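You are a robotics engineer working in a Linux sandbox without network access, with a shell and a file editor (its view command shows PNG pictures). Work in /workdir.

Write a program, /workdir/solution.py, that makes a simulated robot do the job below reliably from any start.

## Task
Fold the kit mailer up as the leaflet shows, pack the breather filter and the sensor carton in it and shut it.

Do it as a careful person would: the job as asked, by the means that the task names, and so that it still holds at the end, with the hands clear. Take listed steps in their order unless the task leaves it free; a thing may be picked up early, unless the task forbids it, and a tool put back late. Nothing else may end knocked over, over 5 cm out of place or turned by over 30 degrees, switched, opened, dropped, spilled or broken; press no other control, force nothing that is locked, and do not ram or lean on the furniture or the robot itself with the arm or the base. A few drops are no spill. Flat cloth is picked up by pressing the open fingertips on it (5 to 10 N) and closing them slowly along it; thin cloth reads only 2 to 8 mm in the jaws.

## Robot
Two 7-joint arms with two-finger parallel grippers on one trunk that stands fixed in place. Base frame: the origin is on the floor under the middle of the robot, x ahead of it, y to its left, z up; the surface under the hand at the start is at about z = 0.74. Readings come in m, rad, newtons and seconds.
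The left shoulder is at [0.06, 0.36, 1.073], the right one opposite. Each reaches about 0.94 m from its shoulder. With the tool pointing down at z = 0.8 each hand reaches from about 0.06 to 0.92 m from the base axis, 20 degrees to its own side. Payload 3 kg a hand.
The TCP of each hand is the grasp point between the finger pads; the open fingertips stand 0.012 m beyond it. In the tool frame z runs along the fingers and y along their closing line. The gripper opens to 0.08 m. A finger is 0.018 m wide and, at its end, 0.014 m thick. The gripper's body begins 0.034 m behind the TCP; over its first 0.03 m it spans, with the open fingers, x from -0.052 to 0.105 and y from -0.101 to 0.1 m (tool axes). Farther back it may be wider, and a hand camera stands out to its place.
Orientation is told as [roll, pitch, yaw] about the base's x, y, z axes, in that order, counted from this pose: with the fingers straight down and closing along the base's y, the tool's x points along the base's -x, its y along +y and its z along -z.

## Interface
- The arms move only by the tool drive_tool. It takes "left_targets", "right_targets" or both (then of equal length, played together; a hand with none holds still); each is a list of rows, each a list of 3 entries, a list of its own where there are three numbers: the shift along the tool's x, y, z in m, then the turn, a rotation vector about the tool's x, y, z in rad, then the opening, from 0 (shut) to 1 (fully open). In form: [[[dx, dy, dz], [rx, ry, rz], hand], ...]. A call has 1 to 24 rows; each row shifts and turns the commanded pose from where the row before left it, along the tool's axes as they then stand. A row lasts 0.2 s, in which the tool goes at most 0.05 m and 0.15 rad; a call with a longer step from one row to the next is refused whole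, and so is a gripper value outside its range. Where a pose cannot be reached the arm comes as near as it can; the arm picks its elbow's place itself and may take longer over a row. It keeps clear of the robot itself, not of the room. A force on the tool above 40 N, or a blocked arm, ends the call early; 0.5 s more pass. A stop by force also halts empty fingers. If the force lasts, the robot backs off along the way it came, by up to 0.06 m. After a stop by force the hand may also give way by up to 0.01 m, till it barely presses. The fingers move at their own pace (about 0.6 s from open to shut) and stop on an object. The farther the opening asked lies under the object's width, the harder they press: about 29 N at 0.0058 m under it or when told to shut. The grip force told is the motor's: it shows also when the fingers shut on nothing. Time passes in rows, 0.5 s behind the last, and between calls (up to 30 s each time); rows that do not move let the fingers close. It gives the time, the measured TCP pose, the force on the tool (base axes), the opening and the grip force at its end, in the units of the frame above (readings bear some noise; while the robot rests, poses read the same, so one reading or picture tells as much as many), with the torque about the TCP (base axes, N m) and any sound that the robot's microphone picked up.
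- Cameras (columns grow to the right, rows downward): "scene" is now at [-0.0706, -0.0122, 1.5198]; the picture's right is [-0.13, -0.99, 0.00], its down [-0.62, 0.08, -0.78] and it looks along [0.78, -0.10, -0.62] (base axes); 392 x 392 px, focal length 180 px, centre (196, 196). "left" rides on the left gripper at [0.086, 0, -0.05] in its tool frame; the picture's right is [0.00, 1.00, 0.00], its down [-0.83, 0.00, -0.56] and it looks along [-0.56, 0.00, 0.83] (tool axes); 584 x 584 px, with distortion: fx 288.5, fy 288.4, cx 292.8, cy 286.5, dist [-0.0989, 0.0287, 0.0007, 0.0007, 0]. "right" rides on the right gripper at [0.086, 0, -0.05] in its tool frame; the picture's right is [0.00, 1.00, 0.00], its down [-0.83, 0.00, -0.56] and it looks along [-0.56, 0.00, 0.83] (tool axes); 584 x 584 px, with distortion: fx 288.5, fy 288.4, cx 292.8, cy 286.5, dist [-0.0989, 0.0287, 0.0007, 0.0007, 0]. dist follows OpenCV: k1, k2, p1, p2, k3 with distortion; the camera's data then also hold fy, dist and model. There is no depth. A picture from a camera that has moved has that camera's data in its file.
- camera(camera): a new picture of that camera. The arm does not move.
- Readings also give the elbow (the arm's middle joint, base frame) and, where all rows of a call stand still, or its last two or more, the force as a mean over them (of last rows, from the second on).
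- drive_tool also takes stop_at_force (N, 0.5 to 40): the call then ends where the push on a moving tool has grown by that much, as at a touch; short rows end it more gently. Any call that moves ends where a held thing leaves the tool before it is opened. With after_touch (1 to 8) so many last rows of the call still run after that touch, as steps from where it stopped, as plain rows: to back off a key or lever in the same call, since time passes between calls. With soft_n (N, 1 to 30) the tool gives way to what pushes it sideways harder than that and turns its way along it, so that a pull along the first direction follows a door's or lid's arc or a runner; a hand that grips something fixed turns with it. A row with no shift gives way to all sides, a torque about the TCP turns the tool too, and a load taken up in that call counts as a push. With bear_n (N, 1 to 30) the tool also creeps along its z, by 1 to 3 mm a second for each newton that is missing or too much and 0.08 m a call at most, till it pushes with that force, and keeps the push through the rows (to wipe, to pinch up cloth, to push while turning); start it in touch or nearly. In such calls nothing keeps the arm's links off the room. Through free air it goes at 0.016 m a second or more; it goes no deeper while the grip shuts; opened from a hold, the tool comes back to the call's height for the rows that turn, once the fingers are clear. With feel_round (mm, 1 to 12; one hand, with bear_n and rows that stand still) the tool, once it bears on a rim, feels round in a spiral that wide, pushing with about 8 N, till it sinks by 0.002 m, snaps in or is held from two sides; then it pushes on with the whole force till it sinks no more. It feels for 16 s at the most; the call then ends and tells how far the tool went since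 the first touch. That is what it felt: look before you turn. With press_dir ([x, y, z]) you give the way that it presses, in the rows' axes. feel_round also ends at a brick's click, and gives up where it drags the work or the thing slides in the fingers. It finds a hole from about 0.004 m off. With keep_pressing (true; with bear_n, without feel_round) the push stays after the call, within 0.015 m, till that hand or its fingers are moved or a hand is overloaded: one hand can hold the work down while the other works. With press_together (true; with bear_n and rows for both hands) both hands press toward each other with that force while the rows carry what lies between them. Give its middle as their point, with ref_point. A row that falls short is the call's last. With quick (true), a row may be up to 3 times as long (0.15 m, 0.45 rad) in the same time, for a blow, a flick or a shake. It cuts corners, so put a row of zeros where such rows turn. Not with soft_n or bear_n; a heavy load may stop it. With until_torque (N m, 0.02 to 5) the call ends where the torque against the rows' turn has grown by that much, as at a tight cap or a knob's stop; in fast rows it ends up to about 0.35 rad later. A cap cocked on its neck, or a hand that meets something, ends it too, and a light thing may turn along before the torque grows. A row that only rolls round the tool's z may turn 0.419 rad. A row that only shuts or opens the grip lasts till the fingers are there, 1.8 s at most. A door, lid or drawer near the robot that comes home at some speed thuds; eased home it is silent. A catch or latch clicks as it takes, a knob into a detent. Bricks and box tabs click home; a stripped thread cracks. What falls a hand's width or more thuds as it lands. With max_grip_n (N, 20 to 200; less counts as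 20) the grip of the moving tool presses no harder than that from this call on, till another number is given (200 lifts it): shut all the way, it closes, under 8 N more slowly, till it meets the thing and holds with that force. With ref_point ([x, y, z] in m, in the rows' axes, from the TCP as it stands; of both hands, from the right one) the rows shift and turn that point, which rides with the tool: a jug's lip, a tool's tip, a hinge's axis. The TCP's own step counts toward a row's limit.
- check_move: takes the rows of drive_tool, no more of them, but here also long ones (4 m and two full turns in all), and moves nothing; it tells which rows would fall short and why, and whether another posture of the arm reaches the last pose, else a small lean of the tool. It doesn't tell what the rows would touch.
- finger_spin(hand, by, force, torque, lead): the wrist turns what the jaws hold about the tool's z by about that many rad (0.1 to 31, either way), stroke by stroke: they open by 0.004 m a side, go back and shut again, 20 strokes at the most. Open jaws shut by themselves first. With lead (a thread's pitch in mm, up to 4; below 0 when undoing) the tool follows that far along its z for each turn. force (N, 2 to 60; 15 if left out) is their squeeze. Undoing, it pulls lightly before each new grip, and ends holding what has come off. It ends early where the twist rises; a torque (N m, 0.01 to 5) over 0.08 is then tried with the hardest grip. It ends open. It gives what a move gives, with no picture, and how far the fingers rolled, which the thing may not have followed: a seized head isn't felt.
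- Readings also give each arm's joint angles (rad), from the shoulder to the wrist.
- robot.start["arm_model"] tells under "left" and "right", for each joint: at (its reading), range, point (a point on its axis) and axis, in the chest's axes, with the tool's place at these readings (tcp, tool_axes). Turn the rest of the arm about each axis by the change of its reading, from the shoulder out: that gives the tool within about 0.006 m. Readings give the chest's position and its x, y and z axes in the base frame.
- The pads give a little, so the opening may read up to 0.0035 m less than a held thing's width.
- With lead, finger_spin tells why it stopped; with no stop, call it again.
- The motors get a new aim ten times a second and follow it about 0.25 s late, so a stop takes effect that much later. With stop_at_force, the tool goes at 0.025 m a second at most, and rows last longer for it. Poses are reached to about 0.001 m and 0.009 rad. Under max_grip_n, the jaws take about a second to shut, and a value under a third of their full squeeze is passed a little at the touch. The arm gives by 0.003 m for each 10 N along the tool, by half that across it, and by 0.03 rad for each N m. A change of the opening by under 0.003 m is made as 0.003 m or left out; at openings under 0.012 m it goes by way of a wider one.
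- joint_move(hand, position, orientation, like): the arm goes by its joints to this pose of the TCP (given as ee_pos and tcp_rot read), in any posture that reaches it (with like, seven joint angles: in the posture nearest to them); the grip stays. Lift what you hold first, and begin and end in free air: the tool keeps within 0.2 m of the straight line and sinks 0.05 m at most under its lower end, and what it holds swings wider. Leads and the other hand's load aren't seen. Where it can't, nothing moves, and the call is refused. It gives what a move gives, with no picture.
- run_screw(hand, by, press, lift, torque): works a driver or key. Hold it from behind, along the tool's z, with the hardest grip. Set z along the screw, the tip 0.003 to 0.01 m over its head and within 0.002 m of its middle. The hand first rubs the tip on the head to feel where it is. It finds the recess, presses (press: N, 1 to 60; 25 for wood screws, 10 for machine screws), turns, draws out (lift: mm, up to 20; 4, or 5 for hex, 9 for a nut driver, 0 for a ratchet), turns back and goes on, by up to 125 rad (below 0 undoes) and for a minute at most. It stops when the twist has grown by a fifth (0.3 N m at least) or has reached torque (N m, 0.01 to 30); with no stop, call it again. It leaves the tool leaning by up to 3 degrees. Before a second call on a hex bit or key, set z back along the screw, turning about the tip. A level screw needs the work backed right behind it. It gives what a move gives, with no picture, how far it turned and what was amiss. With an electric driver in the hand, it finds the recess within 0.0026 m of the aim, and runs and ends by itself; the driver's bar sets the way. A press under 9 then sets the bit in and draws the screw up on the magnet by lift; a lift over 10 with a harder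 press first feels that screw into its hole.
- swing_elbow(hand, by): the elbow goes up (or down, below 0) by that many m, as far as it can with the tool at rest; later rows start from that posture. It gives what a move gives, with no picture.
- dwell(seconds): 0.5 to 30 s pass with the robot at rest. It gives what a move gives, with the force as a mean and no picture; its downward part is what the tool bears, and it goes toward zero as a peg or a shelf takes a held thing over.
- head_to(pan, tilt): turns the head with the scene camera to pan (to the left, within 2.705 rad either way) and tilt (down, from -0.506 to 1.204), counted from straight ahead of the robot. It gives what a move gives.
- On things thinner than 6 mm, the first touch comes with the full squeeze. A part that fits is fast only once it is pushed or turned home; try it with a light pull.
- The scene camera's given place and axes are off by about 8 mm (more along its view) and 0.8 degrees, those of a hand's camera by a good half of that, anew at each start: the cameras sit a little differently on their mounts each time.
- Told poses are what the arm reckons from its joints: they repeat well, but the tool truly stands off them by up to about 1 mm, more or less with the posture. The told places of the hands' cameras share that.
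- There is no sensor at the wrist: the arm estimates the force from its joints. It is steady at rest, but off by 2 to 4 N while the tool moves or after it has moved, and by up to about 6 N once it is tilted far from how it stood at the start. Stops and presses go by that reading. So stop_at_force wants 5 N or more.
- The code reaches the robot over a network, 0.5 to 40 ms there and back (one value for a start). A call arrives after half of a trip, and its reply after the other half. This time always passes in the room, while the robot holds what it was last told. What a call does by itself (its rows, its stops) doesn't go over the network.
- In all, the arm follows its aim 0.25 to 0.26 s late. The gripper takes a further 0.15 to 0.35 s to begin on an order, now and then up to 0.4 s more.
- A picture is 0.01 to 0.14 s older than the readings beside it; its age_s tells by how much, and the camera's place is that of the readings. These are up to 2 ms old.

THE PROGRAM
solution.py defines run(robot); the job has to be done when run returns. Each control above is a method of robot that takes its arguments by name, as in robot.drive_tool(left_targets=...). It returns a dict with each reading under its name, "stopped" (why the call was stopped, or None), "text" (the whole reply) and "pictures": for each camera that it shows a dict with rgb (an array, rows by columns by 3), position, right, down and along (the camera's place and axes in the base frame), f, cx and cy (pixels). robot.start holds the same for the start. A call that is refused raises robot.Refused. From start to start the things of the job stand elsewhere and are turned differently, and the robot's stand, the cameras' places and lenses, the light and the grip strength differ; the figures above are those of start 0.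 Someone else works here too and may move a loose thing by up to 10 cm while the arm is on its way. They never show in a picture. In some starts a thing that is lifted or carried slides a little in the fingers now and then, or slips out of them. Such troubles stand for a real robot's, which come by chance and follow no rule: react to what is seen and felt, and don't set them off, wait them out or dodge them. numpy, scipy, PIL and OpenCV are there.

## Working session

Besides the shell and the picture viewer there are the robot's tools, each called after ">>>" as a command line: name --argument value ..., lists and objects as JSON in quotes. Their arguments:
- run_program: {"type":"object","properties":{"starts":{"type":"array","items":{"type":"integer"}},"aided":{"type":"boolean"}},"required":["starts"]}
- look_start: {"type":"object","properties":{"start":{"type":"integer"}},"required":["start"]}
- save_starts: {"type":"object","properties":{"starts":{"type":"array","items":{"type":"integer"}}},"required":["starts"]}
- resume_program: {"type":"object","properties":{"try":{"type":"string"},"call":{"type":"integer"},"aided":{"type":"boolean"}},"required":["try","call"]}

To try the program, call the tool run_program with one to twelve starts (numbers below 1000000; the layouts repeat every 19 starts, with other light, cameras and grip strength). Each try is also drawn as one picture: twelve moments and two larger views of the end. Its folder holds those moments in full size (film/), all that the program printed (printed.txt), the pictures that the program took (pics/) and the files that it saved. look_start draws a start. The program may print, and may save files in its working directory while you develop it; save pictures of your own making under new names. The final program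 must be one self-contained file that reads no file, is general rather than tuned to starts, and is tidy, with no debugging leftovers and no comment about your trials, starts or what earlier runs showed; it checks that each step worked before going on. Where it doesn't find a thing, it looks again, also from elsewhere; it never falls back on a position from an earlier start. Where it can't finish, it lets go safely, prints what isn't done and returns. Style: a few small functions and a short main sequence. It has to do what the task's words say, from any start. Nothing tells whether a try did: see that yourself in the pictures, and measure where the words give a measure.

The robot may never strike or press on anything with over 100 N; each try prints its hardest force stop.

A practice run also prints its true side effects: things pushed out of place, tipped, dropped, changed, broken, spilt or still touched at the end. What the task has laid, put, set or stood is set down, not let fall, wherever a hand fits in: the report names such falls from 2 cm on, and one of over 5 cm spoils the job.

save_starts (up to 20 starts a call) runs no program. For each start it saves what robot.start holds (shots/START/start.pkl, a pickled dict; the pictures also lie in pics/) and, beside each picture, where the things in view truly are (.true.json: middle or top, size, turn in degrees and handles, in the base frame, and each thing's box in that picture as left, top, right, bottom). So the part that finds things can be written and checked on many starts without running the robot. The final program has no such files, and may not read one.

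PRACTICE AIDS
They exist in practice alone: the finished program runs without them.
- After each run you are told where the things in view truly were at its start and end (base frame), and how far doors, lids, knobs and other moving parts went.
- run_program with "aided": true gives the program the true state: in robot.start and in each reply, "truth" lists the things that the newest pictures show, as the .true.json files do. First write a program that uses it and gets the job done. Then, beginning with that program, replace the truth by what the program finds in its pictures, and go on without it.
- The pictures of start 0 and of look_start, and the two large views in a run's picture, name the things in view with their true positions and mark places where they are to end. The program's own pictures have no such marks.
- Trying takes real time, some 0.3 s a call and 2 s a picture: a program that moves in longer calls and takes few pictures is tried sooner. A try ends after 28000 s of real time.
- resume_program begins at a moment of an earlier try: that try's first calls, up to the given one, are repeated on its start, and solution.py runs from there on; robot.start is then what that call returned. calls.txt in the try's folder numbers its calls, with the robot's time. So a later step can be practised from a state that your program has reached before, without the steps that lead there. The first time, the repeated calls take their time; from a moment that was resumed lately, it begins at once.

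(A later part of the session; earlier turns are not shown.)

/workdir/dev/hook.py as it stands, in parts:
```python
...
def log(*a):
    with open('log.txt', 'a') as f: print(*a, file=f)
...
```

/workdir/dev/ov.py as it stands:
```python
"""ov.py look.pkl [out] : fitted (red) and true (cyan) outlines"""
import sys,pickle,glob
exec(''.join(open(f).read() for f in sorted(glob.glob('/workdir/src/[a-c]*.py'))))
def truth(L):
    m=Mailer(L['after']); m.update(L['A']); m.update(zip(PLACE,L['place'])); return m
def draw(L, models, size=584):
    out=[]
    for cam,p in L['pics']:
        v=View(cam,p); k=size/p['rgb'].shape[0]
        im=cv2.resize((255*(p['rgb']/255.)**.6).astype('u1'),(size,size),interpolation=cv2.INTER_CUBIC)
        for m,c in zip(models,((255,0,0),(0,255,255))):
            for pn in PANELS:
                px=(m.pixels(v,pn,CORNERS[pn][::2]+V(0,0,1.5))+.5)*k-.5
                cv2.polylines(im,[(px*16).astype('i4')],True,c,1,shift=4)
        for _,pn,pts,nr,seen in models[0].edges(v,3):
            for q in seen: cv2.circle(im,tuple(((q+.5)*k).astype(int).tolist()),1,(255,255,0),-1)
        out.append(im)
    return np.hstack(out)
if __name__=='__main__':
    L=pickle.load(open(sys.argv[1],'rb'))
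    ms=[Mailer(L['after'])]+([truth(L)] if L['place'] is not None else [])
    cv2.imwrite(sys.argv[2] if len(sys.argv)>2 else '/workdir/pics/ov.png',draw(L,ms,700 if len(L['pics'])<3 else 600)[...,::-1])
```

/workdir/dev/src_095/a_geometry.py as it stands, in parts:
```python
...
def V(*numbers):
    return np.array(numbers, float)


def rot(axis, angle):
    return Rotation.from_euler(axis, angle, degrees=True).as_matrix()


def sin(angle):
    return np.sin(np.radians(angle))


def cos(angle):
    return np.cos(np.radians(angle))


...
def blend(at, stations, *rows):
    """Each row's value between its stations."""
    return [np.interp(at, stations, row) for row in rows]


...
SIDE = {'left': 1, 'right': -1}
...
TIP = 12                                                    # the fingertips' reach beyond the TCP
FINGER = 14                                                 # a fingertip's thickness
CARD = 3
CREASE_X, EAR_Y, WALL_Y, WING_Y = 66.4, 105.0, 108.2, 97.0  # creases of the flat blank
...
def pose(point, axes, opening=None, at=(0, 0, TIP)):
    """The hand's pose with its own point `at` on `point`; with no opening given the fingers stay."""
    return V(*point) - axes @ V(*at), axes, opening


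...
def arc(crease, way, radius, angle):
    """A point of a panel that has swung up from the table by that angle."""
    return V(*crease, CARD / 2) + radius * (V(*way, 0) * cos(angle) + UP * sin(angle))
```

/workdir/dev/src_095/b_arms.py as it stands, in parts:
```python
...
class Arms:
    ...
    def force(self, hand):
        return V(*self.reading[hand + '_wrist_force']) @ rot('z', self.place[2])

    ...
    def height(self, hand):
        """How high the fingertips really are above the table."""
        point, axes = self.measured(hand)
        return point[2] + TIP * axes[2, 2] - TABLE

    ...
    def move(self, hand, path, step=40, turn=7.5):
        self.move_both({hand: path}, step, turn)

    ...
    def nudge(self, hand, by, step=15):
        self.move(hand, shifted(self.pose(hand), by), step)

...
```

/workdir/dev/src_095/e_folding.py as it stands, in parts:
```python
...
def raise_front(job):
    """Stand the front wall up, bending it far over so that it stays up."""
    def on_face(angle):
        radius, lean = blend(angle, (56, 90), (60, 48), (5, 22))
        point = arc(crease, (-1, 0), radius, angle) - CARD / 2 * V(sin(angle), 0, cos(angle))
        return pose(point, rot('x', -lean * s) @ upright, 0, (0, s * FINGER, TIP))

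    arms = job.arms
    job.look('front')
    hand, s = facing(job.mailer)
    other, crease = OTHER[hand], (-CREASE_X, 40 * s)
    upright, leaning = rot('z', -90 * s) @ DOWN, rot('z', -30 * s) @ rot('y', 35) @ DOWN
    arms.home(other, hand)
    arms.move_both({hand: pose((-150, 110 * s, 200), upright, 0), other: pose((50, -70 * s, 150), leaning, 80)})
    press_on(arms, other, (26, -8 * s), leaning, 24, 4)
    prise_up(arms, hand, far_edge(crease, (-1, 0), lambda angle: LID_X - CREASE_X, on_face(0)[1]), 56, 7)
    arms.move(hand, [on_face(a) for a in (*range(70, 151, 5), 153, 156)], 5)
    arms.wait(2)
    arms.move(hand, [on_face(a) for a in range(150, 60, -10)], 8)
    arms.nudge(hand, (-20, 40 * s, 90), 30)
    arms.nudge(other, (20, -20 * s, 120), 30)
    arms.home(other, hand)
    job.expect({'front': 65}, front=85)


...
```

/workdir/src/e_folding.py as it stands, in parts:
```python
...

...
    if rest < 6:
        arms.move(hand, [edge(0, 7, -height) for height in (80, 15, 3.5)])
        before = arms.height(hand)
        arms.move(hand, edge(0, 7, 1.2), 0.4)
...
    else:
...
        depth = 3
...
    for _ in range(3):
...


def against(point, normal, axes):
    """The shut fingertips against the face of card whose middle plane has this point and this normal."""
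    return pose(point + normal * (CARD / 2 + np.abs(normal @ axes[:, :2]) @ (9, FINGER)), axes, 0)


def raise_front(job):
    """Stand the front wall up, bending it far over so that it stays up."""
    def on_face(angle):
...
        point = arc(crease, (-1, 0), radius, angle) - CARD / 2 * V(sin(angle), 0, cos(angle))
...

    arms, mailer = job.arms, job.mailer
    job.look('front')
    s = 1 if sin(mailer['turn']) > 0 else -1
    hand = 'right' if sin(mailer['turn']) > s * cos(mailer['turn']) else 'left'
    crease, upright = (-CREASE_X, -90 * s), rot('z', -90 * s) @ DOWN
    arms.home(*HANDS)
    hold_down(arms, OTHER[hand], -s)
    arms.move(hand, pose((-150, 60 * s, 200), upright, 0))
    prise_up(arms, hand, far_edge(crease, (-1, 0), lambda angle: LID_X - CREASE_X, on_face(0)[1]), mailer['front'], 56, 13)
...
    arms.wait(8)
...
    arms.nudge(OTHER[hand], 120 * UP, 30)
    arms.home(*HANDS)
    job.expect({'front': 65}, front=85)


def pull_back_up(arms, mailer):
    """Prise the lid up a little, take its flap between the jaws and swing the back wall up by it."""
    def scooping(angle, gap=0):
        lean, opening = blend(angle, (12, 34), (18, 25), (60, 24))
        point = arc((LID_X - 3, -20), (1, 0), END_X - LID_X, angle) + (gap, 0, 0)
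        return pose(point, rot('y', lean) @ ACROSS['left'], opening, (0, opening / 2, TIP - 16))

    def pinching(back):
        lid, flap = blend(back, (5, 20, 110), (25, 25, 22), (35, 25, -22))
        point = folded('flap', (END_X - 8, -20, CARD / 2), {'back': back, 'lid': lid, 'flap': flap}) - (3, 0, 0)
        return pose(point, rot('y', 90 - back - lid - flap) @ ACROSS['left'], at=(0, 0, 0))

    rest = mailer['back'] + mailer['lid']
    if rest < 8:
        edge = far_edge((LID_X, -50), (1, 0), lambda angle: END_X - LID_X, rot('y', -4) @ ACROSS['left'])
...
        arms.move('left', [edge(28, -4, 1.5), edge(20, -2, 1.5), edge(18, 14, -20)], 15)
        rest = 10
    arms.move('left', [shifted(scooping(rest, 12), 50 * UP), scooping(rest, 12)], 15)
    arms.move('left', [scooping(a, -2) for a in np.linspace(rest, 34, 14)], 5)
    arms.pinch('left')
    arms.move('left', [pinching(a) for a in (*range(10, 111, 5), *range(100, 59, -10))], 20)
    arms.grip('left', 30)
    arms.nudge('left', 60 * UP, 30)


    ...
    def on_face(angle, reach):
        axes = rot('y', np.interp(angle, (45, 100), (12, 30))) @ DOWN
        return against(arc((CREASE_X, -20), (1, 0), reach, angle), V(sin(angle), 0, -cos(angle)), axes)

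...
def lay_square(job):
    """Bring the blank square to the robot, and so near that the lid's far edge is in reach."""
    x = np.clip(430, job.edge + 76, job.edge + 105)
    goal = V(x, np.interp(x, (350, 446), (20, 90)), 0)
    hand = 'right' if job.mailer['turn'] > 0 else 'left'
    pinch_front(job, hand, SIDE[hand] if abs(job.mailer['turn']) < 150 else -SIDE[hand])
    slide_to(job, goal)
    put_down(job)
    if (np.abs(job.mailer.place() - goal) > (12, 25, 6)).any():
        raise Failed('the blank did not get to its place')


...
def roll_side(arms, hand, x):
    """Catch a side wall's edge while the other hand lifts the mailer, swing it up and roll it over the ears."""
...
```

>>> run_program --starts '[7,8,17,18,10,6]' --aided true

```text
start 7: the program ran to its end; ended at 132 s after 65 calls; force stops 0; side effects: none; picture: runs/100_start7/film.png
truly, at the start (base frame, m): kit mailer middle [0.393, 0.014, 0.741], turned -118.0 degrees; breather filter middle [0.605, 0.224, 0.76], turned -116.0 degrees; kit mailer inside top [0.396, 0.012, 0.743], turned -118.0 degrees; sensor carton middle [0.591, -0.316, 0.754], turned -40.0 degrees; kit mailer tuck flap middle [0.645, -0.123, 0.741], turned to -0.0 degrees (shut 90.0, open 0.0); kit mailer right lid wing middle [0.508, -0.185, 0.741], turned to 0.0 degrees (shut 90.0, open 0.0); kit mailer left inner wall middle [0.492, 0.198, 0.741], turned to 0.0 degrees (shut 90.0, open 0.0); kit mailer left wall top middle [0.476, 0.168, 0.741], turned to 0.0 degrees (shut 90.0, open 0.0); kit mailer lid middle [0.564, -0.079, 0.741], turned to -0.0 degrees (shut 90.0, open 0.0); kit mailer left outer wall middle [0.459, 0.137, 0.741], turned to 0.0 degrees (shut 90.0, open 0.0); kit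 mailer left back ear middle [0.542, 0.087, 0.741], turned to 0.0 degrees (shut 90.0, open 0.0); kit mailer left front ear middle [0.372, 0.179, 0.741], turned to -0.0 degrees (shut 90.0, open 0.0); kit mailer right back ear middle [0.413, -0.151, 0.741], turned to 0.0 degrees (shut 90.0, open 0.0); kit mailer back wall middle [0.479, -0.033, 0.741], turned to -0.0 degrees (shut 90.0, open 0.0); kit mailer left lid wing middle [0.622, 0.027, 0.741], turned to 0.0 degrees (shut 90.0, open 0.0); leaflet middle [0.844, 0.006, 0.873], turned -89.0 degrees
truly, at the end (base frame, m): kit mailer middle [0.431, 0.006, 0.742], turned -108.0 degrees; breather filter middle [0.592, 0.429, 0.76], turned -116.0 degrees; kit mailer inside top [0.435, 0.005, 0.743], turned -108.0 degrees; sensor carton middle [0.591, -0.43, 0.754], turned 0.0 degrees; kit mailer right inner wall middle [0.366, -0.193, 0.742], turned to 0.1 degrees (shut 90.0, open 0.0); kit mailer right wall top middle [0.377, -0.16, 0.742], turned to 0.1 degrees (shut 90.0, open 0.0); kit mailer left wall top middle [0.486, 0.172, 0.742], turned to -0.2 degrees (shut 90.0, open 0.0); kit mailer left inner wall middle [0.497, 0.205, 0.742], turned to 0.2 degrees (shut 90.0, open 0.0); kit mailer left outer wall middle [0.475, 0.139, 0.742], turned to 0.0 degrees (shut 90.0, open 0.0); kit mailer right outer wall middle [0.388, -0.127, 0.742], turned to 0.0 degrees (shut 90.0, open 0.0); kit mailer right front ear middle [0.298, -0.092, 0.747], turned to -0.2 degrees (shut 90.0, open 0.0); kit mailer left front ear middle [0.383, 0.164, 0.748], turned to 1.1 degrees (shut 90.0, open 0.0); kit mailer left back ear middle [0.566, 0.104, 0.743], turned to 1.0 degrees (shut 90.0, open 0.0); kit mailer right back ear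 middle [0.481, -0.152, 0.742], turned to -0.1 degrees (shut 90.0, open 0.0); kit mailer front wall middle [0.339, 0.036, 0.748], turned to 11.3 degrees (shut 90.0, open 0.0); kit mailer left lid wing middle [0.655, 0.059, 0.746], turned to 0.3 degrees (shut 90.0, open 0.0)
truly, parts that move: kit mailer tuck flap turns from 90 (shut) to 0 (open) degrees: -0 at the start, -0 to -0 on the way, -0 at the end; kit mailer right lid wing turns from 90 (shut) to 0 (open) degrees: 0 at the start, 0 to 0 on the way, -0 at the end; kit mailer left inner wall turns from 90 (shut) to 0 (open) degrees: 0 at the start, 0 to 6.9 on the way, 0.2 at the end; kit mailer left wall top turns from 90 (shut) to 0 (open) degrees: 0 at the start, -0.2 to 6.6 on the way, -0.2 at the end; kit mailer lid turns from 90 (shut) to 0 (open) degrees: -0 at the start, -0.1 to 1.9 on the way, 1.6 at the end; kit mailer left outer wall turns from 90 (shut) to 0 (open) degrees: 0 at the start, -0.1 to 0.9 on the way, 0 at the end; kit mailer left back ear turns from 90 (shut) to 0 (open) degrees: 0 at the start, 0 to 1 on the way, 1 at the end; kit mailer left front ear turns from 90 (shut) to 0 (open) degrees: -0 at the start, -0 to 1.1 on the way, 1.1 at the end
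raise the front wall: the front crease stands at 12 degrees

start 8: the program ran to its end; ended at 131 s after 65 calls; force stops 0; side effects: none; picture: runs/100_start8/film.png
truly, at the start (base frame, m): kit mailer middle [0.444, -0.102, 0.741], turned -123.0 degrees; breather filter middle [0.569, 0.263, 0.76], turned -19.0 degrees; kit mailer inside top [0.447, -0.104, 0.743], turned -123.0 degrees; sensor carton middle [0.569, -0.448, 0.754], turned -150.0 degrees; kit mailer right lid wing middle [0.543, -0.31, 0.741], turned to 0.0 degrees (shut 90.0, open 0.0); kit mailer left inner wall middle [0.557, 0.074, 0.741], turned to 0.0 degrees (shut 90.0, open 0.0); kit mailer left wall top middle [0.539, 0.045, 0.741], turned to 0.0 degrees (shut 90.0, open 0.0); kit mailer right back ear middle [0.452, -0.268, 0.741], turned to 0.0 degrees (shut 90.0, open 0.0); kit mailer left outer wall middle [0.52, 0.016, 0.741], turned to 0.0 degrees (shut 90.0, open 0.0); kit mailer left front ear middle [0.436, 0.064, 0.741], turned to -0.0 degrees (shut 90.0, open 0.0); kit mailer lid middle [0.607, -0.207, 0.741], turned to -0.0 degrees (shut 90.0, open 0.0); kit mailer left back ear middle [0.598, -0.041, 0.741], turned to 0.0 degrees (shut 90.0, open 0.0); kit mailer back wall middle [0.527, -0.155, 0.741], turned to -0.0 degrees (shut 90.0, open 0.0); kit mailer right outer wall middle [0.368, -0.22, 0.741], turned to 0.0 degrees (shut 90.0, open 0.0); kit mailer right wall top middle [0.349, -0.249, 0.741], turned to 0.0 degrees (shut 90.0, open 0.0); kit mailer tuck flap middle [0.685, -0.258, 0.741], turned to -0.0 degrees (shut 90.0, open 0.0)
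truly, at the end (base frame, m): kit mailer middle [0.468, -0.111, 0.742], turned -116.0 degrees; breather filter middle [0.585, 0.431, 0.76], turned -19.0 degrees; kit mailer inside top [0.471, -0.113, 0.743], turned -116.0 degrees; sensor carton middle [0.589, -0.431, 0.754], turned -180.0 degrees; kit mailer right wall top middle [0.39, -0.267, 0.742], turned to -0.3 degrees (shut 90.0, open 0.0); kit mailer right inner wall middle [0.374, -0.298, 0.742], turned to -0.2 degrees (shut 90.0, open 0.0); kit mailer left wall top middle [0.546, 0.046, 0.742], turned to -0.2 degrees (shut 90.0, open 0.0); kit mailer left inner wall middle [0.561, 0.076, 0.742], turned to 0.2 degrees (shut 90.0, open 0.0); kit mailer right outer wall middle [0.405, -0.236, 0.742], turned to 0.4 degrees (shut 90.0, open 0.0); kit mailer left outer wall middle [0.53, 0.014, 0.742], turned to 0.0 degrees (shut 90.0, open 0.0); kit mailer left front ear middle [0.442, 0.053, 0.748], turned to 0.7 degrees (shut 90.0, open 0.0); kit mailer right back ear middle [0.494, -0.275, 0.742], turned to 0.6 degrees (shut 90.0, open 0.0); kit mailer right front ear middle [0.322, -0.189, 0.748], turned to -0.3 degrees (shut 90.0, open 0.0); kit mailer left back ear middle [0.614, -0.033, 0.742], turned to 1.1 degrees (shut 90.0, open 0.0); kit mailer right lid wing middle [0.589, -0.306, 0.742], turned to 0.1 degrees (shut 90.0, open 0.0); kit mailer front wall middle [0.381, -0.068, 0.748], turned to 12.6 degrees (shut 90.0, open 0.0)
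truly, parts that move: kit mailer right lid wing turns from 90 (shut) to 0 (open) degrees: 0 at the start, 0 to 0.1 on the way, 0.1 at the end; kit mailer left inner wall turns from 90 (shut) to 0 (open) degrees: 0 at the start, 0 to 5.5 on the way, 0.2 at the end; kit mailer left wall top turns from 90 (shut) to 0 (open) degrees: 0 at the start, -0.3 to 5.3 on the way, -0.2 at the end; kit mailer right back ear turns from 90 (shut) to 0 (open) degrees: 0 at the start, 0 to 0.6 on the way, 0.6 at the end; kit mailer left outer wall turns from 90 (shut) to 0 (open) degrees: 0 at the start, -0.2 to 1.7 on the way, 0 at the end; kit mailer left front ear turns from 90 (shut) to 0 (open) degrees: -0 at the start, -0 to 0.7 on the way, 0.7 at the end; kit mailer lid turns from 90 (shut) to 0 (open) degrees: -0 at the start, -0 to -0 on the way, 0 at the end; kit mailer left back ear turns from 90 (shut) to 0 (open) degrees: 0 at the start, 0 to 1.1 on the way, 1.1 at the end
raise the front wall: the front crease stands at 14 degrees

start 17: the program ran to its end; ended at 134 s after 66 calls; force stops 0; side effects: none; picture: runs/100_start17/film.png
truly, at the start (base frame, m): kit mailer middle [0.47, -0.099, 0.741], turned 35.0 degrees; breather filter middle [0.738, 0.15, 0.76], turned -76.0 degrees; kit mailer inside top [0.467, -0.095, 0.743], turned 35.0 degrees; sensor carton middle [0.493, -0.381, 0.754], turned 135.0 degrees; kit mailer right inner wall middle [0.641, 0.021, 0.741], turned to 0.0 degrees (shut 90.0, open 0.0); kit mailer right back ear middle [0.525, 0.058, 0.741], turned to 0.0 degrees (shut 90.0, open 0.0); kit mailer right lid wing middle [0.457, 0.131, 0.741], turned to 0.0 degrees (shut 90.0, open 0.0); kit mailer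 right wall top middle [0.613, 0.001, 0.741], turned to 0.0 degrees (shut 90.0, open 0.0); kit mailer left front ear middle [0.414, -0.255, 0.741], turned to -0.0 degrees (shut 90.0, open 0.0); kit mailer right outer wall middle [0.584, -0.019, 0.741], turned to 0.0 degrees (shut 90.0, open 0.0); kit mailer front wall middle [0.525, -0.179, 0.741], turned to 0.0 degrees (shut 90.0, open 0.0); label roll middle [0.93, 0.31, 0.77], turned -90.0 degrees; kit mailer left outer wall middle [0.355, -0.179, 0.741], turned to 0.0 degrees (shut 90.0, open 0.0); kit mailer left wall top middle [0.326, -0.198, 0.741], turned to 0.0 degrees (shut 90.0, open 0.0); kit mailer right front ear middle [0.635, -0.101, 0.741], turned to -0.0 degrees (shut 90.0, open 0.0); kit mailer left inner wall middle [0.298, -0.218, 0.741], turned to 0.0 degrees (shut 90.0, open 0.0)
truly, at the end (base frame, m): kit mailer middle [0.465, -0.091, 0.742], turned 33.0 degrees; breather filter middle [0.59, 0.429, 0.76], turned -76.0 degrees; kit mailer inside top [0.463, -0.088, 0.743], turned 33.0 degrees; sensor carton middle [0.591, -0.429, 0.754], turned -180.0 degrees; kit mailer left front ear middle [0.393, -0.227, 0.771], turned to -12.1 degrees (shut 90.0, open 0.0); kit mailer left inner wall middle [0.29, -0.206, 0.742], turned to -0.0 degrees (shut 90.0, open 0.0); kit mailer left wall top middle [0.319, -0.187, 0.742], turned to -0.0 degrees (shut 90.0, open 0.0); kit mailer left outer wall middle [0.348, -0.168, 0.742], turned to 0.0 degrees (shut 90.0, open 0.0); kit mailer front wall middle [0.502, -0.148, 0.773], turned to 87.3 degrees (shut 90.0, open 0.0); kit mailer left back ear middle [0.299, -0.084, 0.742], turned to 0.0 degrees (shut 90.0, open 0.0); kit mailer back wall middle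 [0.411, -0.009, 0.742], turned to -0.0 degrees (shut 90.0, open 0.0); kit mailer left lid wing middle [0.257, 0.007, 0.742], turned to 0.0 degrees (shut 90.0, open 0.0); kit mailer right front ear middle [0.618, -0.08, 0.771], turned to -12.1 degrees (shut 90.0, open 0.0); kit mailer right lid wing middle [0.459, 0.139, 0.742], turned to 1.4 degrees (shut 90.0, open 0.0); kit mailer lid middle [0.359, 0.071, 0.741], turned to 0.0 degrees (shut 90.0, open 0.0); kit mailer right back ear middle [0.525, 0.063, 0.742], turned to 1.3 degrees (shut 90.0, open 0.0)
truly, parts that move: kit mailer right inner wall turns from 90 (shut) to 0 (open) degrees: 0 at the start, 0 to 0.3 on the way, 0.2 at the end; kit mailer right back ear turns from 90 (shut) to 0 (open) degrees: 0 at the start, 0 to 1.4 on the way, 1.3 at the end; kit mailer right lid wing turns from 90 (shut) to 0 (open) degrees: 0 at the start, 0 to 1.4 on the way, 1.4 at the end; kit mailer right wall top turns from 90 (shut) to 0 (open) degrees: 0 at the start, -0.3 to 0 on the way, -0.3 at the end; kit mailer left front ear turns from 90 (shut) to 0 (open) degrees: -0 at the start, -27.8 to -0 on the way, -12.1 at the end; kit mailer right outer wall turns from 90 (shut) to 0 (open) degrees: 0 at the start, 0 to 0.9 on the way, 0 at the end; kit mailer front wall turns from 90 (shut) to 0 (open) degrees: 0 at the start, 0 to 148.3 on the way, 87.3 at the end; kit mailer left outer wall turns from 90 (shut) to 0 (open) degrees: 0 at the start, 0 to 0 on the way, 0 at the end
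lay the blank square: a hand did not get to its place

start 18: the program ran to its end; ended at 134 s after 65 calls; force stops 0; side effects: none; picture: runs/100_start18/film.png
truly, at the start (base frame, m): kit mailer middle [0.498, 0.097, 0.741], turned -54.0 degrees; breather filter middle [0.825, 0.341, 0.76], turned 87.0 degrees; kit mailer inside top [0.501, 0.099, 0.743], turned -54.0 degrees; sensor carton middle [0.704, -0.174, 0.754], turned 171.0 degrees; kit mailer right inner wall middle [0.621, -0.072, 0.741], turned to 0.0 degrees (shut 90.0, open 0.0); kit mailer right wall top middle [0.601, -0.044, 0.741], turned to 0.0 degrees (shut 90.0, open 0.0); kit mailer right outer wall middle [0.58, -0.016, 0.741], turned to 0.0 degrees (shut 90.0, open 0.0); kit mailer right front ear middle [0.499, -0.069, 0.741], turned to -0.0 degrees (shut 90.0, open 0.0); kit mailer right back ear middle [0.655, 0.045, 0.741], turned to 0.0 degrees (shut 90.0, open 0.0); kit mailer right lid wing middle [0.727, 0.115, 0.741], turned to 0.0 degrees (shut 90.0, open 0.0); kit mailer front wall middle [0.419, 0.039, 0.741], turned to 0.0 degrees (shut 90.0, open 0.0); kit mailer back wall middle [0.577, 0.155, 0.741], turned to -0.0 degrees (shut 90.0, open 0.0); clipboard middle [0.94, -0.36, 0.749], turned -85.0 degrees
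truly, at the end (base frame, m): kit mailer middle [0.545, 0.112, 0.742], turned -67.0 degrees; breather filter middle [0.592, 0.431, 0.76], turned 87.0 degrees; kit mailer inside top [0.548, 0.114, 0.743], turned -67.0 degrees; sensor carton middle [0.59, -0.431, 0.754], turned -179.0 degrees; kit mailer left inner wall middle [0.462, 0.304, 0.742], turned to -0.0 degrees (shut 90.0, open 0.0); kit mailer left wall top middle [0.476, 0.273, 0.742], turned to -0.1 degrees (shut 90.0, open 0.0); kit mailer right wall top middle [0.614, -0.049, 0.742], turned to -0.2 degrees (shut 90.0, open 0.0); kit mailer right inner wall middle [0.627, -0.08, 0.742], turned to 0.2 degrees (shut 90.0, open 0.0); kit mailer right outer wall middle [0.6, -0.017, 0.742], turned to -0.0 degrees (shut 90.0, open 0.0); kit mailer left outer wall middle [0.489, 0.241, 0.742], turned to 0.4 degrees (shut 90.0, open 0.0); kit mailer right front ear middle [0.509, -0.05, 0.742], turned to 1.2 degrees (shut 90.0, open 0.0); kit mailer left front ear middle [0.403, 0.198, 0.742], turned to 1.1 degrees (shut 90.0, open 0.0); kit mailer left back ear middle [0.58, 0.274, 0.742], turned to -0.0 degrees (shut 90.0, open 0.0); kit mailer right back ear middle [0.687, 0.026, 0.742], turned to 1.2 degrees (shut 90.0, open 0.0); kit mailer front wall middle [0.455, 0.073, 0.742], turned to 0.1 degrees (shut 90.0, open 0.0); kit mailer left lid wing middle [0.677, 0.3, 0.742], turned to 0.0 degrees (shut 90.0, open 0.0)
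truly, parts that move: kit mailer right inner wall turns from 90 (shut) to 0 (open) degrees: 0 at the start, 0 to 7.8 on the way, 0.2 at the end; kit mailer right wall top turns from 90 (shut) to 0 (open) degrees: 0 at the start, -0.2 to 7.5 on the way, -0.2 at the end; kit mailer right outer wall turns from 90 (shut) to 0 (open) degrees: 0 at the start, -0.1 to 0.6 on the way, -0 at the end; kit mailer right front ear turns from 90 (shut) to 0 (open) degrees: -0 at the start, -0 to 1.2 on the way, 1.2 at the end; kit mailer right back ear turns from 90 (shut) to 0 (open) degrees: 0 at the start, 0 to 1.2 on the way, 1.2 at the end; kit mailer right lid wing turns from 90 (shut) to 0 (open) degrees: 0 at the start, 0 to 0.2 on the way, 0.2 at the end; kit mailer front wall turns from 90 (shut) to 0 (open) degrees: 0 at the start, 0 to 12 on the way, 0.1 at the end; kit mailer back wall turns from 90 (shut) to 0 (open) degrees: -0 at the start, -1.2 to -0 on the way, -0.1 at the end
raise the front wall: the front crease stands at 26 degrees

start 10: the program ran to its end; ended at 265 s after 125 calls; force stops 0; side effects: none; picture: runs/100_start10/film.png
truly, at the start (base frame, m): kit mailer middle [0.532, 0.044, 0.741], turned 91.0 degrees; breather filter middle [0.748, 0.299, 0.76], turned -73.0 degrees; kit mailer inside top [0.528, 0.044, 0.743], turned 91.0 degrees; sensor carton middle [0.458, -0.287, 0.754], turned 132.0 degrees; kit mailer right inner wall middle [0.53, 0.253, 0.741], turned to 0.0 degrees (shut 90.0, open 0.0); kit mailer right wall top middle [0.531, 0.219, 0.741], turned to 0.0 degrees (shut 90.0, open 0.0); kit mailer right outer wall middle [0.531, 0.184, 0.741], turned to 0.0 degrees (shut 90.0, open 0.0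); kit mailer right front ear middle [0.628, 0.179, 0.741], turned to -0.0 degrees (shut 90.0, open 0.0); kit mailer left inner wall middle [0.534, -0.165, 0.741], turned to 0.0 degrees (shut 90.0, open 0.0); kit mailer right back ear middle [0.434, 0.178, 0.741], turned to 0.0 degrees (shut 90.0, open 0.0); kit mailer left wall top middle [0.534, -0.131, 0.741], turned to 0.0 degrees (shut 90.0, open 0.0); kit mailer left outer wall middle [0.534, -0.096, 0.741], turned to 0.0 degrees (shut 90.0, open 0.0); kit mailer left front ear middle [0.63, -0.09, 0.741], turned to -0.0 degrees (shut 90.0, open 0.0); kit mailer left back ear middle [0.437, -0.092, 0.741], turned to 0.0 degrees (shut 90.0, open 0.0); kit mailer right lid wing middle [0.335, 0.162, 0.741], turned to 0.0 degrees (shut 90.0, open 0.0); kit mailer front wall middle [0.63, 0.045, 0.741], turned to 0.0 degrees (shut 90.0, open 0.0)
truly, at the end (base frame, m): kit mailer middle [0.408, 0.064, 0.741], turned -89.0 degrees; breather filter middle [0.589, 0.431, 0.76], turned -74.0 degrees; kit mailer inside top [0.412, 0.064, 0.743], turned -89.0 degrees; sensor carton middle [0.591, -0.431, 0.754], turned 180.0 degrees; kit mailer tuck flap middle [0.438, 0.065, 0.958], turned to 1.4 degrees (shut 90.0, open 0.0); kit mailer left lid wing middle [0.458, 0.186, 0.869], turned to 0.3 degrees (shut 90.0, open 0.0); kit mailer right lid wing middle [0.461, -0.055, 0.869], turned to 0.1 degrees (shut 90.0, open 0.0); kit mailer lid middle [0.46, 0.065, 0.868], turned to 14.0 degrees (shut 90.0, open 0.0); kit mailer left back ear middle [0.481, 0.199, 0.772], turned to -16.2 degrees (shut 90.0, open 0.0); kit mailer right back ear middle [0.485, -0.068, 0.772], turned to -16.2 degrees (shut 90.0, open 0.0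); kit mailer left front ear middle [0.331, 0.198, 0.771], turned to -10.6 degrees (shut 90.0, open 0.0); kit mailer right front ear middle [0.335, -0.071, 0.771], turned to -10.6 degrees (shut 90.0, open 0.0); kit mailer left inner wall middle [0.405, 0.274, 0.742], turned to 0.2 degrees (shut 90.0, open 0.0); kit mailer left wall top middle [0.405, 0.239, 0.742], turned to -0.2 degrees (shut 90.0, open 0.0); kit mailer right wall top middle [0.41, -0.11, 0.742], turned to -0.2 degrees (shut 90.0, open 0.0); kit mailer right inner wall middle [0.411, -0.145, 0.742], turned to 0.3 degrees (shut 90.0, open 0.0)
truly, parts that move: kit mailer right inner wall turns from 90 (shut) to 0 (open) degrees: 0 at the start, 0 to 3.6 on the way, 0.3 at the end; kit mailer right wall top turns from 90 (shut) to 0 (open) degrees: 0 at the start, -0.3 to 2.4 on the way, -0.2 at the end; kit mailer right outer wall turns from 90 (shut) to 0 (open) degrees: 0 at the start, -7.3 to 0.7 on the way, 0 at the end; kit mailer right front ear turns from 90 (shut) to 0 (open) degrees: -0 at the start, -25.6 to -0 on the way, -10.6 at the end; kit mailer left inner wall turns from 90 (shut) to 0 (open) degrees: 0 at the start, 0 to 0.3 on the way, 0.2 at the end; kit mailer right back ear turns from 90 (shut) to 0 (open) degrees: 0 at the start, -38.9 to 1.3 on the way, -16.2 at the end; kit mailer left wall top turns from 90 (shut) to 0 (open) degrees: 0 at the start, -0.3 to 0 on the way, -0.2 at the end; kit mailer left outer wall turns from 90 (shut) to 0 (open) degrees: 0 at the start, 0 to 1.5 on the way, 0.3 at the end

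start 6: the program ran to its end; ended at 137 s after 65 calls; force stops 0; side effects: none; picture: runs/100_start6/film.png
truly, at the start (base frame, m): kit mailer middle [0.438, 0.148, 0.741], turned -116.0 degrees; breather filter middle [0.688, 0.268, 0.76], turned 164.0 degrees; kit mailer inside top [0.441, 0.146, 0.743], turned -116.0 degrees; sensor carton middle [0.671, -0.141, 0.754], turned 105.0 degrees; kit mailer right back ear middle [0.464, -0.016, 0.741], turned to 0.0 degrees (shut 90.0, open 0.0); kit mailer right lid wing middle [0.56, -0.047, 0.741], turned to 0.0 degrees (shut 90.0, open 0.0); kit mailer right wall top middle [0.36, -0.009, 0.741], turned to 0.0 degrees (shut 90.0, open 0.0); kit mailer right outer wall middle [0.375, 0.022, 0.741], turned to 0.0 degrees (shut 90.0, open 0.0); kit mailer right inner wall middle [0.345, -0.04, 0.741], turned to 0.0 degrees (shut 90.0, open 0.0); kit mailer back wall middle [0.526, 0.104, 0.741], turned to -0.0 degrees (shut 90.0, open 0.0); kit mailer lid middle [0.612, 0.061, 0.741], turned to -0.0 degrees (shut 90.0, open 0.0); kit mailer tuck flap middle [0.695, 0.02, 0.741], turned to -0.0 degrees (shut 90.0, open 0.0); kit mailer right front ear middle [0.291, 0.07, 0.741], turned to -0.0 degrees (shut 90.0, open 0.0); kit mailer front wall middle [0.35, 0.191, 0.741], turned to 0.0 degrees (shut 90.0, open 0.0); kit mailer left lid wing middle [0.667, 0.169, 0.741], turned to 0.0 degrees (shut 90.0, open 0.0); kit mailer left back ear middle [0.584, 0.226, 0.741], turned to 0.0 degrees (shut 90.0, open 0.0)
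truly, at the end (base frame, m): kit mailer middle [0.493, 0.14, 0.742], turned -102.0 degrees; breather filter middle [0.589, 0.431, 0.76], turned 164.0 degrees; kit mailer inside top [0.497, 0.139, 0.743], turned -102.0 degrees; sensor carton middle [0.589, -0.431, 0.754], turned 0.0 degrees; kit mailer left wall top middle [0.529, 0.311, 0.742], turned to -0.2 degrees (shut 90.0, open 0.0); kit mailer left inner wall middle [0.537, 0.344, 0.742], turned to 0.2 degrees (shut 90.0, open 0.0); kit mailer right front ear middle [0.37, 0.028, 0.747], turned to -0.2 degrees (shut 90.0, open 0.0); kit mailer left outer wall middle [0.522, 0.277, 0.742], turned to 0.0 degrees (shut 90.0, open 0.0); kit mailer right inner wall middle [0.449, -0.065, 0.742], turned to 0.1 degrees (shut 90.0, open 0.0); kit mailer right wall top middle [0.456, -0.031, 0.742], turned to 0.1 degrees (shut 90.0, open 0.0); kit mailer right outer wall middle [0.463, 0.003, 0.742], turned to 0.1 degrees (shut 90.0, open 0.0); kit mailer left front ear middle [0.427, 0.292, 0.747], turned to 1.3 degrees (shut 90.0, open 0.0); kit mailer left back ear middle [0.616, 0.251, 0.743], turned to 0.9 degrees (shut 90.0, open 0.0); kit mailer right back ear middle [0.559, -0.012, 0.742], turned to -0.1 degrees (shut 90.0, open 0.0); kit mailer front wall middle [0.398, 0.16, 0.747], turned to 9.9 degrees (shut 90.0, open 0.0); kit mailer left lid wing middle [0.71, 0.217, 0.748], turned to 0.8 degrees (shut 90.0, open 0.0)
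truly, parts that move: kit mailer right back ear turns from 90 (shut) to 0 (open) degrees: 0 at the start, -0.1 to 0 on the way, -0.1 at the end; kit mailer right lid wing turns from 90 (shut) to 0 (open) degrees: 0 at the start, 0 to 0 on the way, 0 at the end; kit mailer right wall top turns from 90 (shut) to 0 (open) degrees: 0 at the start, 0 to 0.1 on the way, 0.1 at the end; kit mailer right outer wall turns from 90 (shut) to 0 (open) degrees: 0 at the start, 0 to 0.1 on the way, 0.1 at the end; kit mailer right inner wall turns from 90 (shut) to 0 (open) degrees: 0 at the start, 0 to 0.1 on the way, 0.1 at the end; kit mailer back wall turns from 90 (shut) to 0 (open) degrees: -0 at the start, -1 to 2.3 on the way, 1.6 at the end; kit mailer lid turns from 90 (shut) to 0 (open) degrees: -0 at the start, -0.1 to 2.4 on the way, 2.1 at the end; kit mailer tuck flap turns from 90 (shut) to 0 (open) degrees: -0 at the start, -0 to -0 on the way, -0 at the end
raise the front wall: the front crease stands at -66 degrees
```

```bash
cd /workdir && cat > sm <<'E'
#!/bin/bash
# sm N [pattern]: summary of the last N run folders
cd /workdir; for D in $(ls -d runs/* | tail -${1:-1}); do echo "# $D"; grep " ! \|PRINT\|DONE\|WITHDRAW.*x\|${2:-####}" $D/log.txt | grep -v "heard: click\|roll_side.*held thing left" | cut -c1-${3:-170}; grep "^==" $D/log.txt | tail -1; grep -A12 Traceback $D/printed.txt; done
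E
chmod +x sm; ./sm 6 "prise_up\|raise_front:...\? .*front=\|LOOK.*back="
```

```text
# runs/100_start10
  48 prise_up:665 l[-149.   50.    3.] F[0. 2. 1.] r[  0. 192.   5.] F[ 2.  2. 28.]
  49 prise_up:667 l[-149.   50.    2.] F[1. 1. 8.] r[  0. 192.   5.] F[ 1.  2. 27.]
  50 prise_up:669 @[ 528.2   44.  -178.4] l[-139.   48.    3.] F[-11.  -2.   0.] r[  1. 191.   5.] F[ 4.  4. 27.]
  51 prise_up:670 l[-139.   48.    4.] F[-11.  -2.   0.] r[  1. 191.   5.] F[ 4.  4. 27.]
  52 prise_up:674 front=50 @[ 522.8   44.4 -177.3] l[-112.   47.   52.] F[-9. -4.  2.] r[  2. 191.   5.] F[ 6.  3. 27.]
  53 raise_front:698 rfe=-6 lfe=-6 front=141 l[-38.  52.  31.] F[-5.  3. 21.] r[  2. 191.   5.] F[ 5.  3. 26.]
  55 raise_front:700 rfe=-11 lfe=-11 front=87 l[-97.  51.  52.] F[2. 3. 0.] r[  2. 191.   5.] F[ 5.  1. 27.]
  97 prise_up:669 @[406.4  64.8   1.4] l[326. -48.   4.] F[11.  2.  1.] r[  -1. -192.    5.] F[-2. -4. 28.]
  99 prise_up:674 lid=36 flap=8 l[285. -49. 118.] F[9. 4. 4.] r[  -2. -192.    5.] F[-2. -4. 27.]
  125 LOOK [407.9  64.4   0.9] err [-0.1  0.4 -0.1] back=90(89) lid=14(14) front=85(85) flap=1(1) n=590 4s
== 6 fold the left ears call 125 t=265
# runs/100_start17
  48 prise_up:665 l[  -1. -194.    5.] F[-1.  2. 25.] r[-149.  -50.    4.] F[-1. -1.  1.]
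  49 prise_up:667 l[  -1. -194.    5.] F[-1.  1. 24.] r[-150.  -51.    2.] F[-1.  1.  9.]
  50 prise_up:669 @[468.  -95.8 123.9] l[  -0. -194.    5.] F[ 1.  1. 25.] r[-140.  -49.    3.] F[-8.  3.  3.]
  51 prise_up:670 l[  -0. -194.    5.] F[ 1.  1. 25.] r[-140.  -49.    4.] F[-9.  5.  2.]
  52 prise_up:674 front=50 @[465.  -90.2 122.7] l[   2. -195.    6.] F[ 5.  1. 25.] r[-112.  -49.   52.] F[-8.  6.  5.]
  53 raise_front:698 lfe=-7 front=141 rfe=-7 l[   2. -195.    6.] F[ 5.  1. 25.] r[-37. -52.  30.] F[-7.  1. 22.]
  55 raise_front:700 lfe=-12 front=87 rfe=-12 l[   1. -195.    6.] F[ 4.  1. 26.] r[-97. -51.  53.] F[ 0. -1.  0.]
  65 ! take_hold:765 right hand out of reach, approached as far as the arm can: row 10 (row 10: the arm would meet the robot's body; short by 0.03 m and 0.122 rad)
PRINT lay the blank square: a hand did not get to its place
== 4 lay the blank square call 64 t=129
# runs/100_start18
  48 prise_up:665 l[-150.  -50.    3.] F[ 1. -2. -0.] r[   1. -194.    5.] F[-3.  1. 22.]
  49 prise_up:667 l[-150.  -50.    1.] F[-2.  1.  7.] r[   1. -194.    5.] F[-2.  1. 22.]
  50 prise_up:669 @[500.   98.   35.7] l[-139.  -50.    2.] F[-9.  3.  4.] r[   2. -194.    5.] F[ 2. -2. 21.]
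  51 prise_up:670 l[-139.  -50.    4.] F[-8.  3. -0.] r[   2. -194.    5.] F[ 2. -2. 21.]
  52 prise_up:674 ri=8 rt=8 front=12 @[533.2 104.2  27.7] t16 l[-112.  -49.   49.] F[-10.   5.   0.] r[   4. -194.    5.] F[ 8. -0. 19.]
  53 raise_front:698 ri=0 rt=-0 front=0 @[546.8 112.8  23.1] l[-34. -50.  22.] F[1. 1. 0.] r[   2. -195.    5.] F[ 5. -1. 22.]
PRINT raise the front wall: the front crease stands at 26 degrees
== 3 raise the front wall call 33 t=63
# runs/100_start6
  48 prise_up:665 l[  1. 193.   5.] F[-2. -2. 24.] r[-153.   48.    6.] F[-2. -0. -2.]
  49 prise_up:667 l[  1. 193.   5.] F[-2. -1. 24.] r[-154.   49.    1.] F[-1.  0.  0.]
  50 prise_up:669 l[  1. 193.   5.] F[-1. -1. 24.] r[-142.   49.    1.] F[-5. -2. -2.]
  51 prise_up:670 front=3 l[  1. 193.   5.] F[-1. -1. 24.] r[-142.   49.    5.] F[-5. -3. -4.]
  52 prise_up:674 front=13 li=8 lt=8 @[465.8 145.8 -19.7] t16 l[  4. 192.   5.] F[ 9. -1. 21.] r[-118.   48.   51.] F[-13.  -2.  -4.]
  53 raise_front:698 front=10 li=0 lt=-0 @[495.2 140.  -12. ] l[  3. 194.   5.] F[ 5.  4. 23.] r[-38.  50.  23.] F[-1.  0. -1.]
PRINT raise the front wall: the front crease stands at -66 degrees
== 3 raise the front wall call 33 t=64
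# runs/100_start7
  48 prise_up:665 l[ -1. 192.   5.] F[ 0.  0. 21.] r[-150.   50.    2.] F[ 0. -2.  7.]
  49 prise_up:667 l[ -1. 192.   5.] F[ 0.  1. 21.] r[-150.   50.    2.] F[ 1. -5. 18.]
  50 prise_up:669 @[396.   13.  -27.6] l[ -0. 192.   5.] F[ 2.  1. 21.] r[-140.   49.    2.] F[-8. -4.  0.]
  51 prise_up:670 l[ -0. 192.   5.] F[ 2.  1. 21.] r[-140.   49.    2.] F[-7. -4.  0.]
  52 prise_up:674 li=7 lt=7 front=14 @[427.4  10.8 -20.3] t14 l[  1. 192.   5.] F[ 5.  2. 21.] r[-114.   48.   47.] F[-11.  -7.  -1.]
PRINT raise the front wall: the front crease stands at 12 degrees
== 3 raise the front wall call 33 t=61
# runs/100_start8
  48 prise_up:665 l[ -0. 193.   5.] F[-2. -2. 22.] r[-151.   52.    5.] F[ 1. -0. -0.]
  49 prise_up:667 l[ -0. 193.   5.] F[-2. -2. 22.] r[-150.   52.    1.] F[1. 1. 3.]
  50 prise_up:669 @[ 446.6 -103.   -32.1] l[  1. 193.   5.] F[ 1. -2. 21.] r[-139.   51.    1.] F[-8. -4.  1.]
  51 prise_up:670 front=3 l[  1. 193.   5.] F[ 1. -2. 21.] r[-139.   51.    5.] F[-6. -2. -2.]
  52 prise_up:674 li=6 lt=5 front=23 @[ 472.8 -110.   -26. ] t12 l[  3. 192.   5.] F[11. -3. 20.] r[-113.   50.   51.] F[-12.  -3.  -1.]
  53 raise_front:698 li=0 lt=-0 front=13 @[ 469.2 -112.2  -26.3] l[  2. 193.   5.] F[ 8. -3. 22.] r[-35.  52.  23.] F[ 1. -1. -1.]
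PRINT raise the front wall: the front crease stands at 14 degrees
== 3 raise the front wall call 33 t=59
```

```bash
cd /workdir && python3 - <<'E'
p='src/e_folding.py'; s=open(p).read()
a=s.index("def prise_up("); b=s.index("def against(")
s=s[:a]+'''def prise_up(arms, hand, edge, rest, top, force):
    """Press the fingertip on a panel's far edge, just over the table if it lies flat, and swing it up by that."""
    if rest < 6:
        arms.move(hand, [edge(0, 7, -height) for height in (80, 15, 3.5)])
        before = arms.height(hand)
        arms.move(hand, edge(0, 7, 1.2), 0.4)
        rest, depth = 0, before - arms.height(hand) - 4.2
    else:
        arms.move(hand, edge(rest, 12, -60))
        depth = 3
    arms.move(hand, edge(rest, 7, depth), 15)
    free, push = arms.force(hand)[0], 7
    for _ in range(3):
        arms.move(hand, edge(rest, -push, depth), 1.2)
        push = min(15, push + max(0, force - abs(arms.force(hand)[0] - free)))
    arms.move(hand, edge(rest + 4 * (rest == 0), -push, 1.5), 1.5)
    angles = np.linspace(rest + 6, max(rest + 6, top), 19)
    arms.move(hand, [edge(angle, -np.interp(angle, (25, 56), (push, 8)), 1.5) for angle in angles])


'''+s[b:]
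s=s.replace("""PUSH = 7  # how far past an edge the hand is aimed, to press on it


""","")
s=s.replace("""        radius, lean = blend(angle, (56, 90), (60, 48), (5, 22))
        point = arc(crease, (-1, 0), radius, angle) - CARD / 2 * V(sin(angle), 0, cos(angle))
        return pose(point + (2, 0, 0), rot('x', -lean * s) @ upright, 0, (0, s * FINGER, TIP))
""","""        radius, lean, aside = blend(angle, (56, 100), (60, 48), (5, 22), (0, 40))
        point = arc(crease, (-1, 0), radius, angle) - CARD / 2 * V(sin(angle), 0, cos(angle))
        return pose(point + (4, aside * s, 0), rot('x', -lean * s) @ upright, 0, (0, s * FINGER, TIP))
""")
s=s.replace("crease, upright = (-CREASE_X, -50 * s)","crease, upright = (-CREASE_X, -90 * s)")
s=s.replace("""on_face(0)[1]), mailer['front'], 56)
    arms.move(hand, [on_face(a) for a in (*range(70, 151, 5), 153, 156)], 5)""","""on_face(0)[1]), mailer['front'], 56, 13)
    arms.move(hand, [on_face(a) for a in (*range(65, 151, 5), 153, 156)], 5)""")
s=s.replace("""    arms.move(hand, [on_face(a) for a in range(150, 60, -10)], 8)
    arms.nudge(hand, (-20, 40 * s, 90), 30)""","""    arms.move(hand, [on_face(a) for a in range(150, 90, -10)], 8)
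    arms.nudge(hand, (-30, 0, 5), 8)
    arms.nudge(hand, (-20, 80 * s, 90), 30)""")
s=s.replace("prise_up(arms, 'left', edge, 0, 38)","prise_up(arms, 'left', edge, 0, 38, 9)")
s=s.replace("SIDE[hand] * np.sign(cos(job.mailer['turn']))","SIDE[hand] if abs(job.mailer['turn']) < 150 else -SIDE[hand]")
open(p,'w').write(s)
E
./mk2 last=6 v=front; python3 dev/ov.py runs/100_start18/look065.pkl /tmp/a.png;  python3 dev/ov.py runs/100_start6/look065.pkl /tmp/b.png; python3 -c "
import cv2,numpy as np
cv2.imwrite('/tmp/o.png',np.vstack([cv2.imread('/tmp/a.png'),cv2.imread('/tmp/b.png')]))"; grep LOOK runs/100_start{18,6,7,8}/log.txt
```

```text
runs/100_start18/log.txt:  37 LOOK [497.5  96.5  36.3] err [-0.2 -0.2 -0.1] front=1(0) n=598 2s
runs/100_start18/log.txt:  64 LOOK [544.3 111.8  23.3] err [-0.4 -0.5  0.1] front=26(0) n=589 2s
runs/100_start6/log.txt:  37 LOOK [437.7 146.7 -26.2] err [ 0.1 -1.2  0.4] front=-0(0) n=708 2s
runs/100_start6/log.txt:  64 LOOK [492.8 138.9 -12. ] err [ 0.1 -1.1  0. ] front=-66(10) n=382 2s
runs/100_start7/log.txt:  37 LOOK [392.2  13.5 -28.3] err [-0.5 -0.4  0.2] front=-0(0) n=622 2s
runs/100_start7/log.txt:  64 LOOK [430.6   5.4 -18.2] err [-0.4 -0.6  0.1] front=12(11) n=538 2s
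runs/100_start8/log.txt:  37 LOOK [ 442.9 -101.9  -33.4] err [-1.1  0.1 -0.5] front=-1(0) n=554 2s
runs/100_start8/log.txt:  64 LOOK [ 466.9 -110.7  -27. ] err [-0.7  0.3 -0.5] front=14(13) n=624 2sTraceback (most recent call last):
  File "/workdir/dev/ov.py", line 20, in <module>
    L=pickle.load(open(sys.argv[1],'rb'))
                  ~~~~^^^^^^^^^^^^^^^^^^
FileNotFoundError: [Errno 2] No such file or directory: 'runs/100_start18/look065.pkl'
Traceback (most recent call last):
  File "/workdir/dev/ov.py", line 20, in <module>
    L=pickle.load(open(sys.argv[1],'rb'))
                  ~~~~^^^^^^^^^^^^^^^^^^
FileNotFoundError: [Errno 2] No such file or directory: 'runs/100_start6/look065.pkl'
Traceback (most recent call last):
  File "<string>", line 3, in <module>
    cv2.imwrite('/tmp/o.png',np.vstack([cv2.imread('/tmp/a.png'),cv2.imread('/tmp/b.png')]))
                             ~~~~~~~~~^^^^^^^^^^^^^^^^^^^^^^^^^^^^^^^^^^^^^^^^^^^^^^^^^^^^^
ValueError: all the input array dimensions except for the concatenation axis must match exactly, but along dimension 1, the array at index 0 has size 855 and the array at index 1 has size 1040
```

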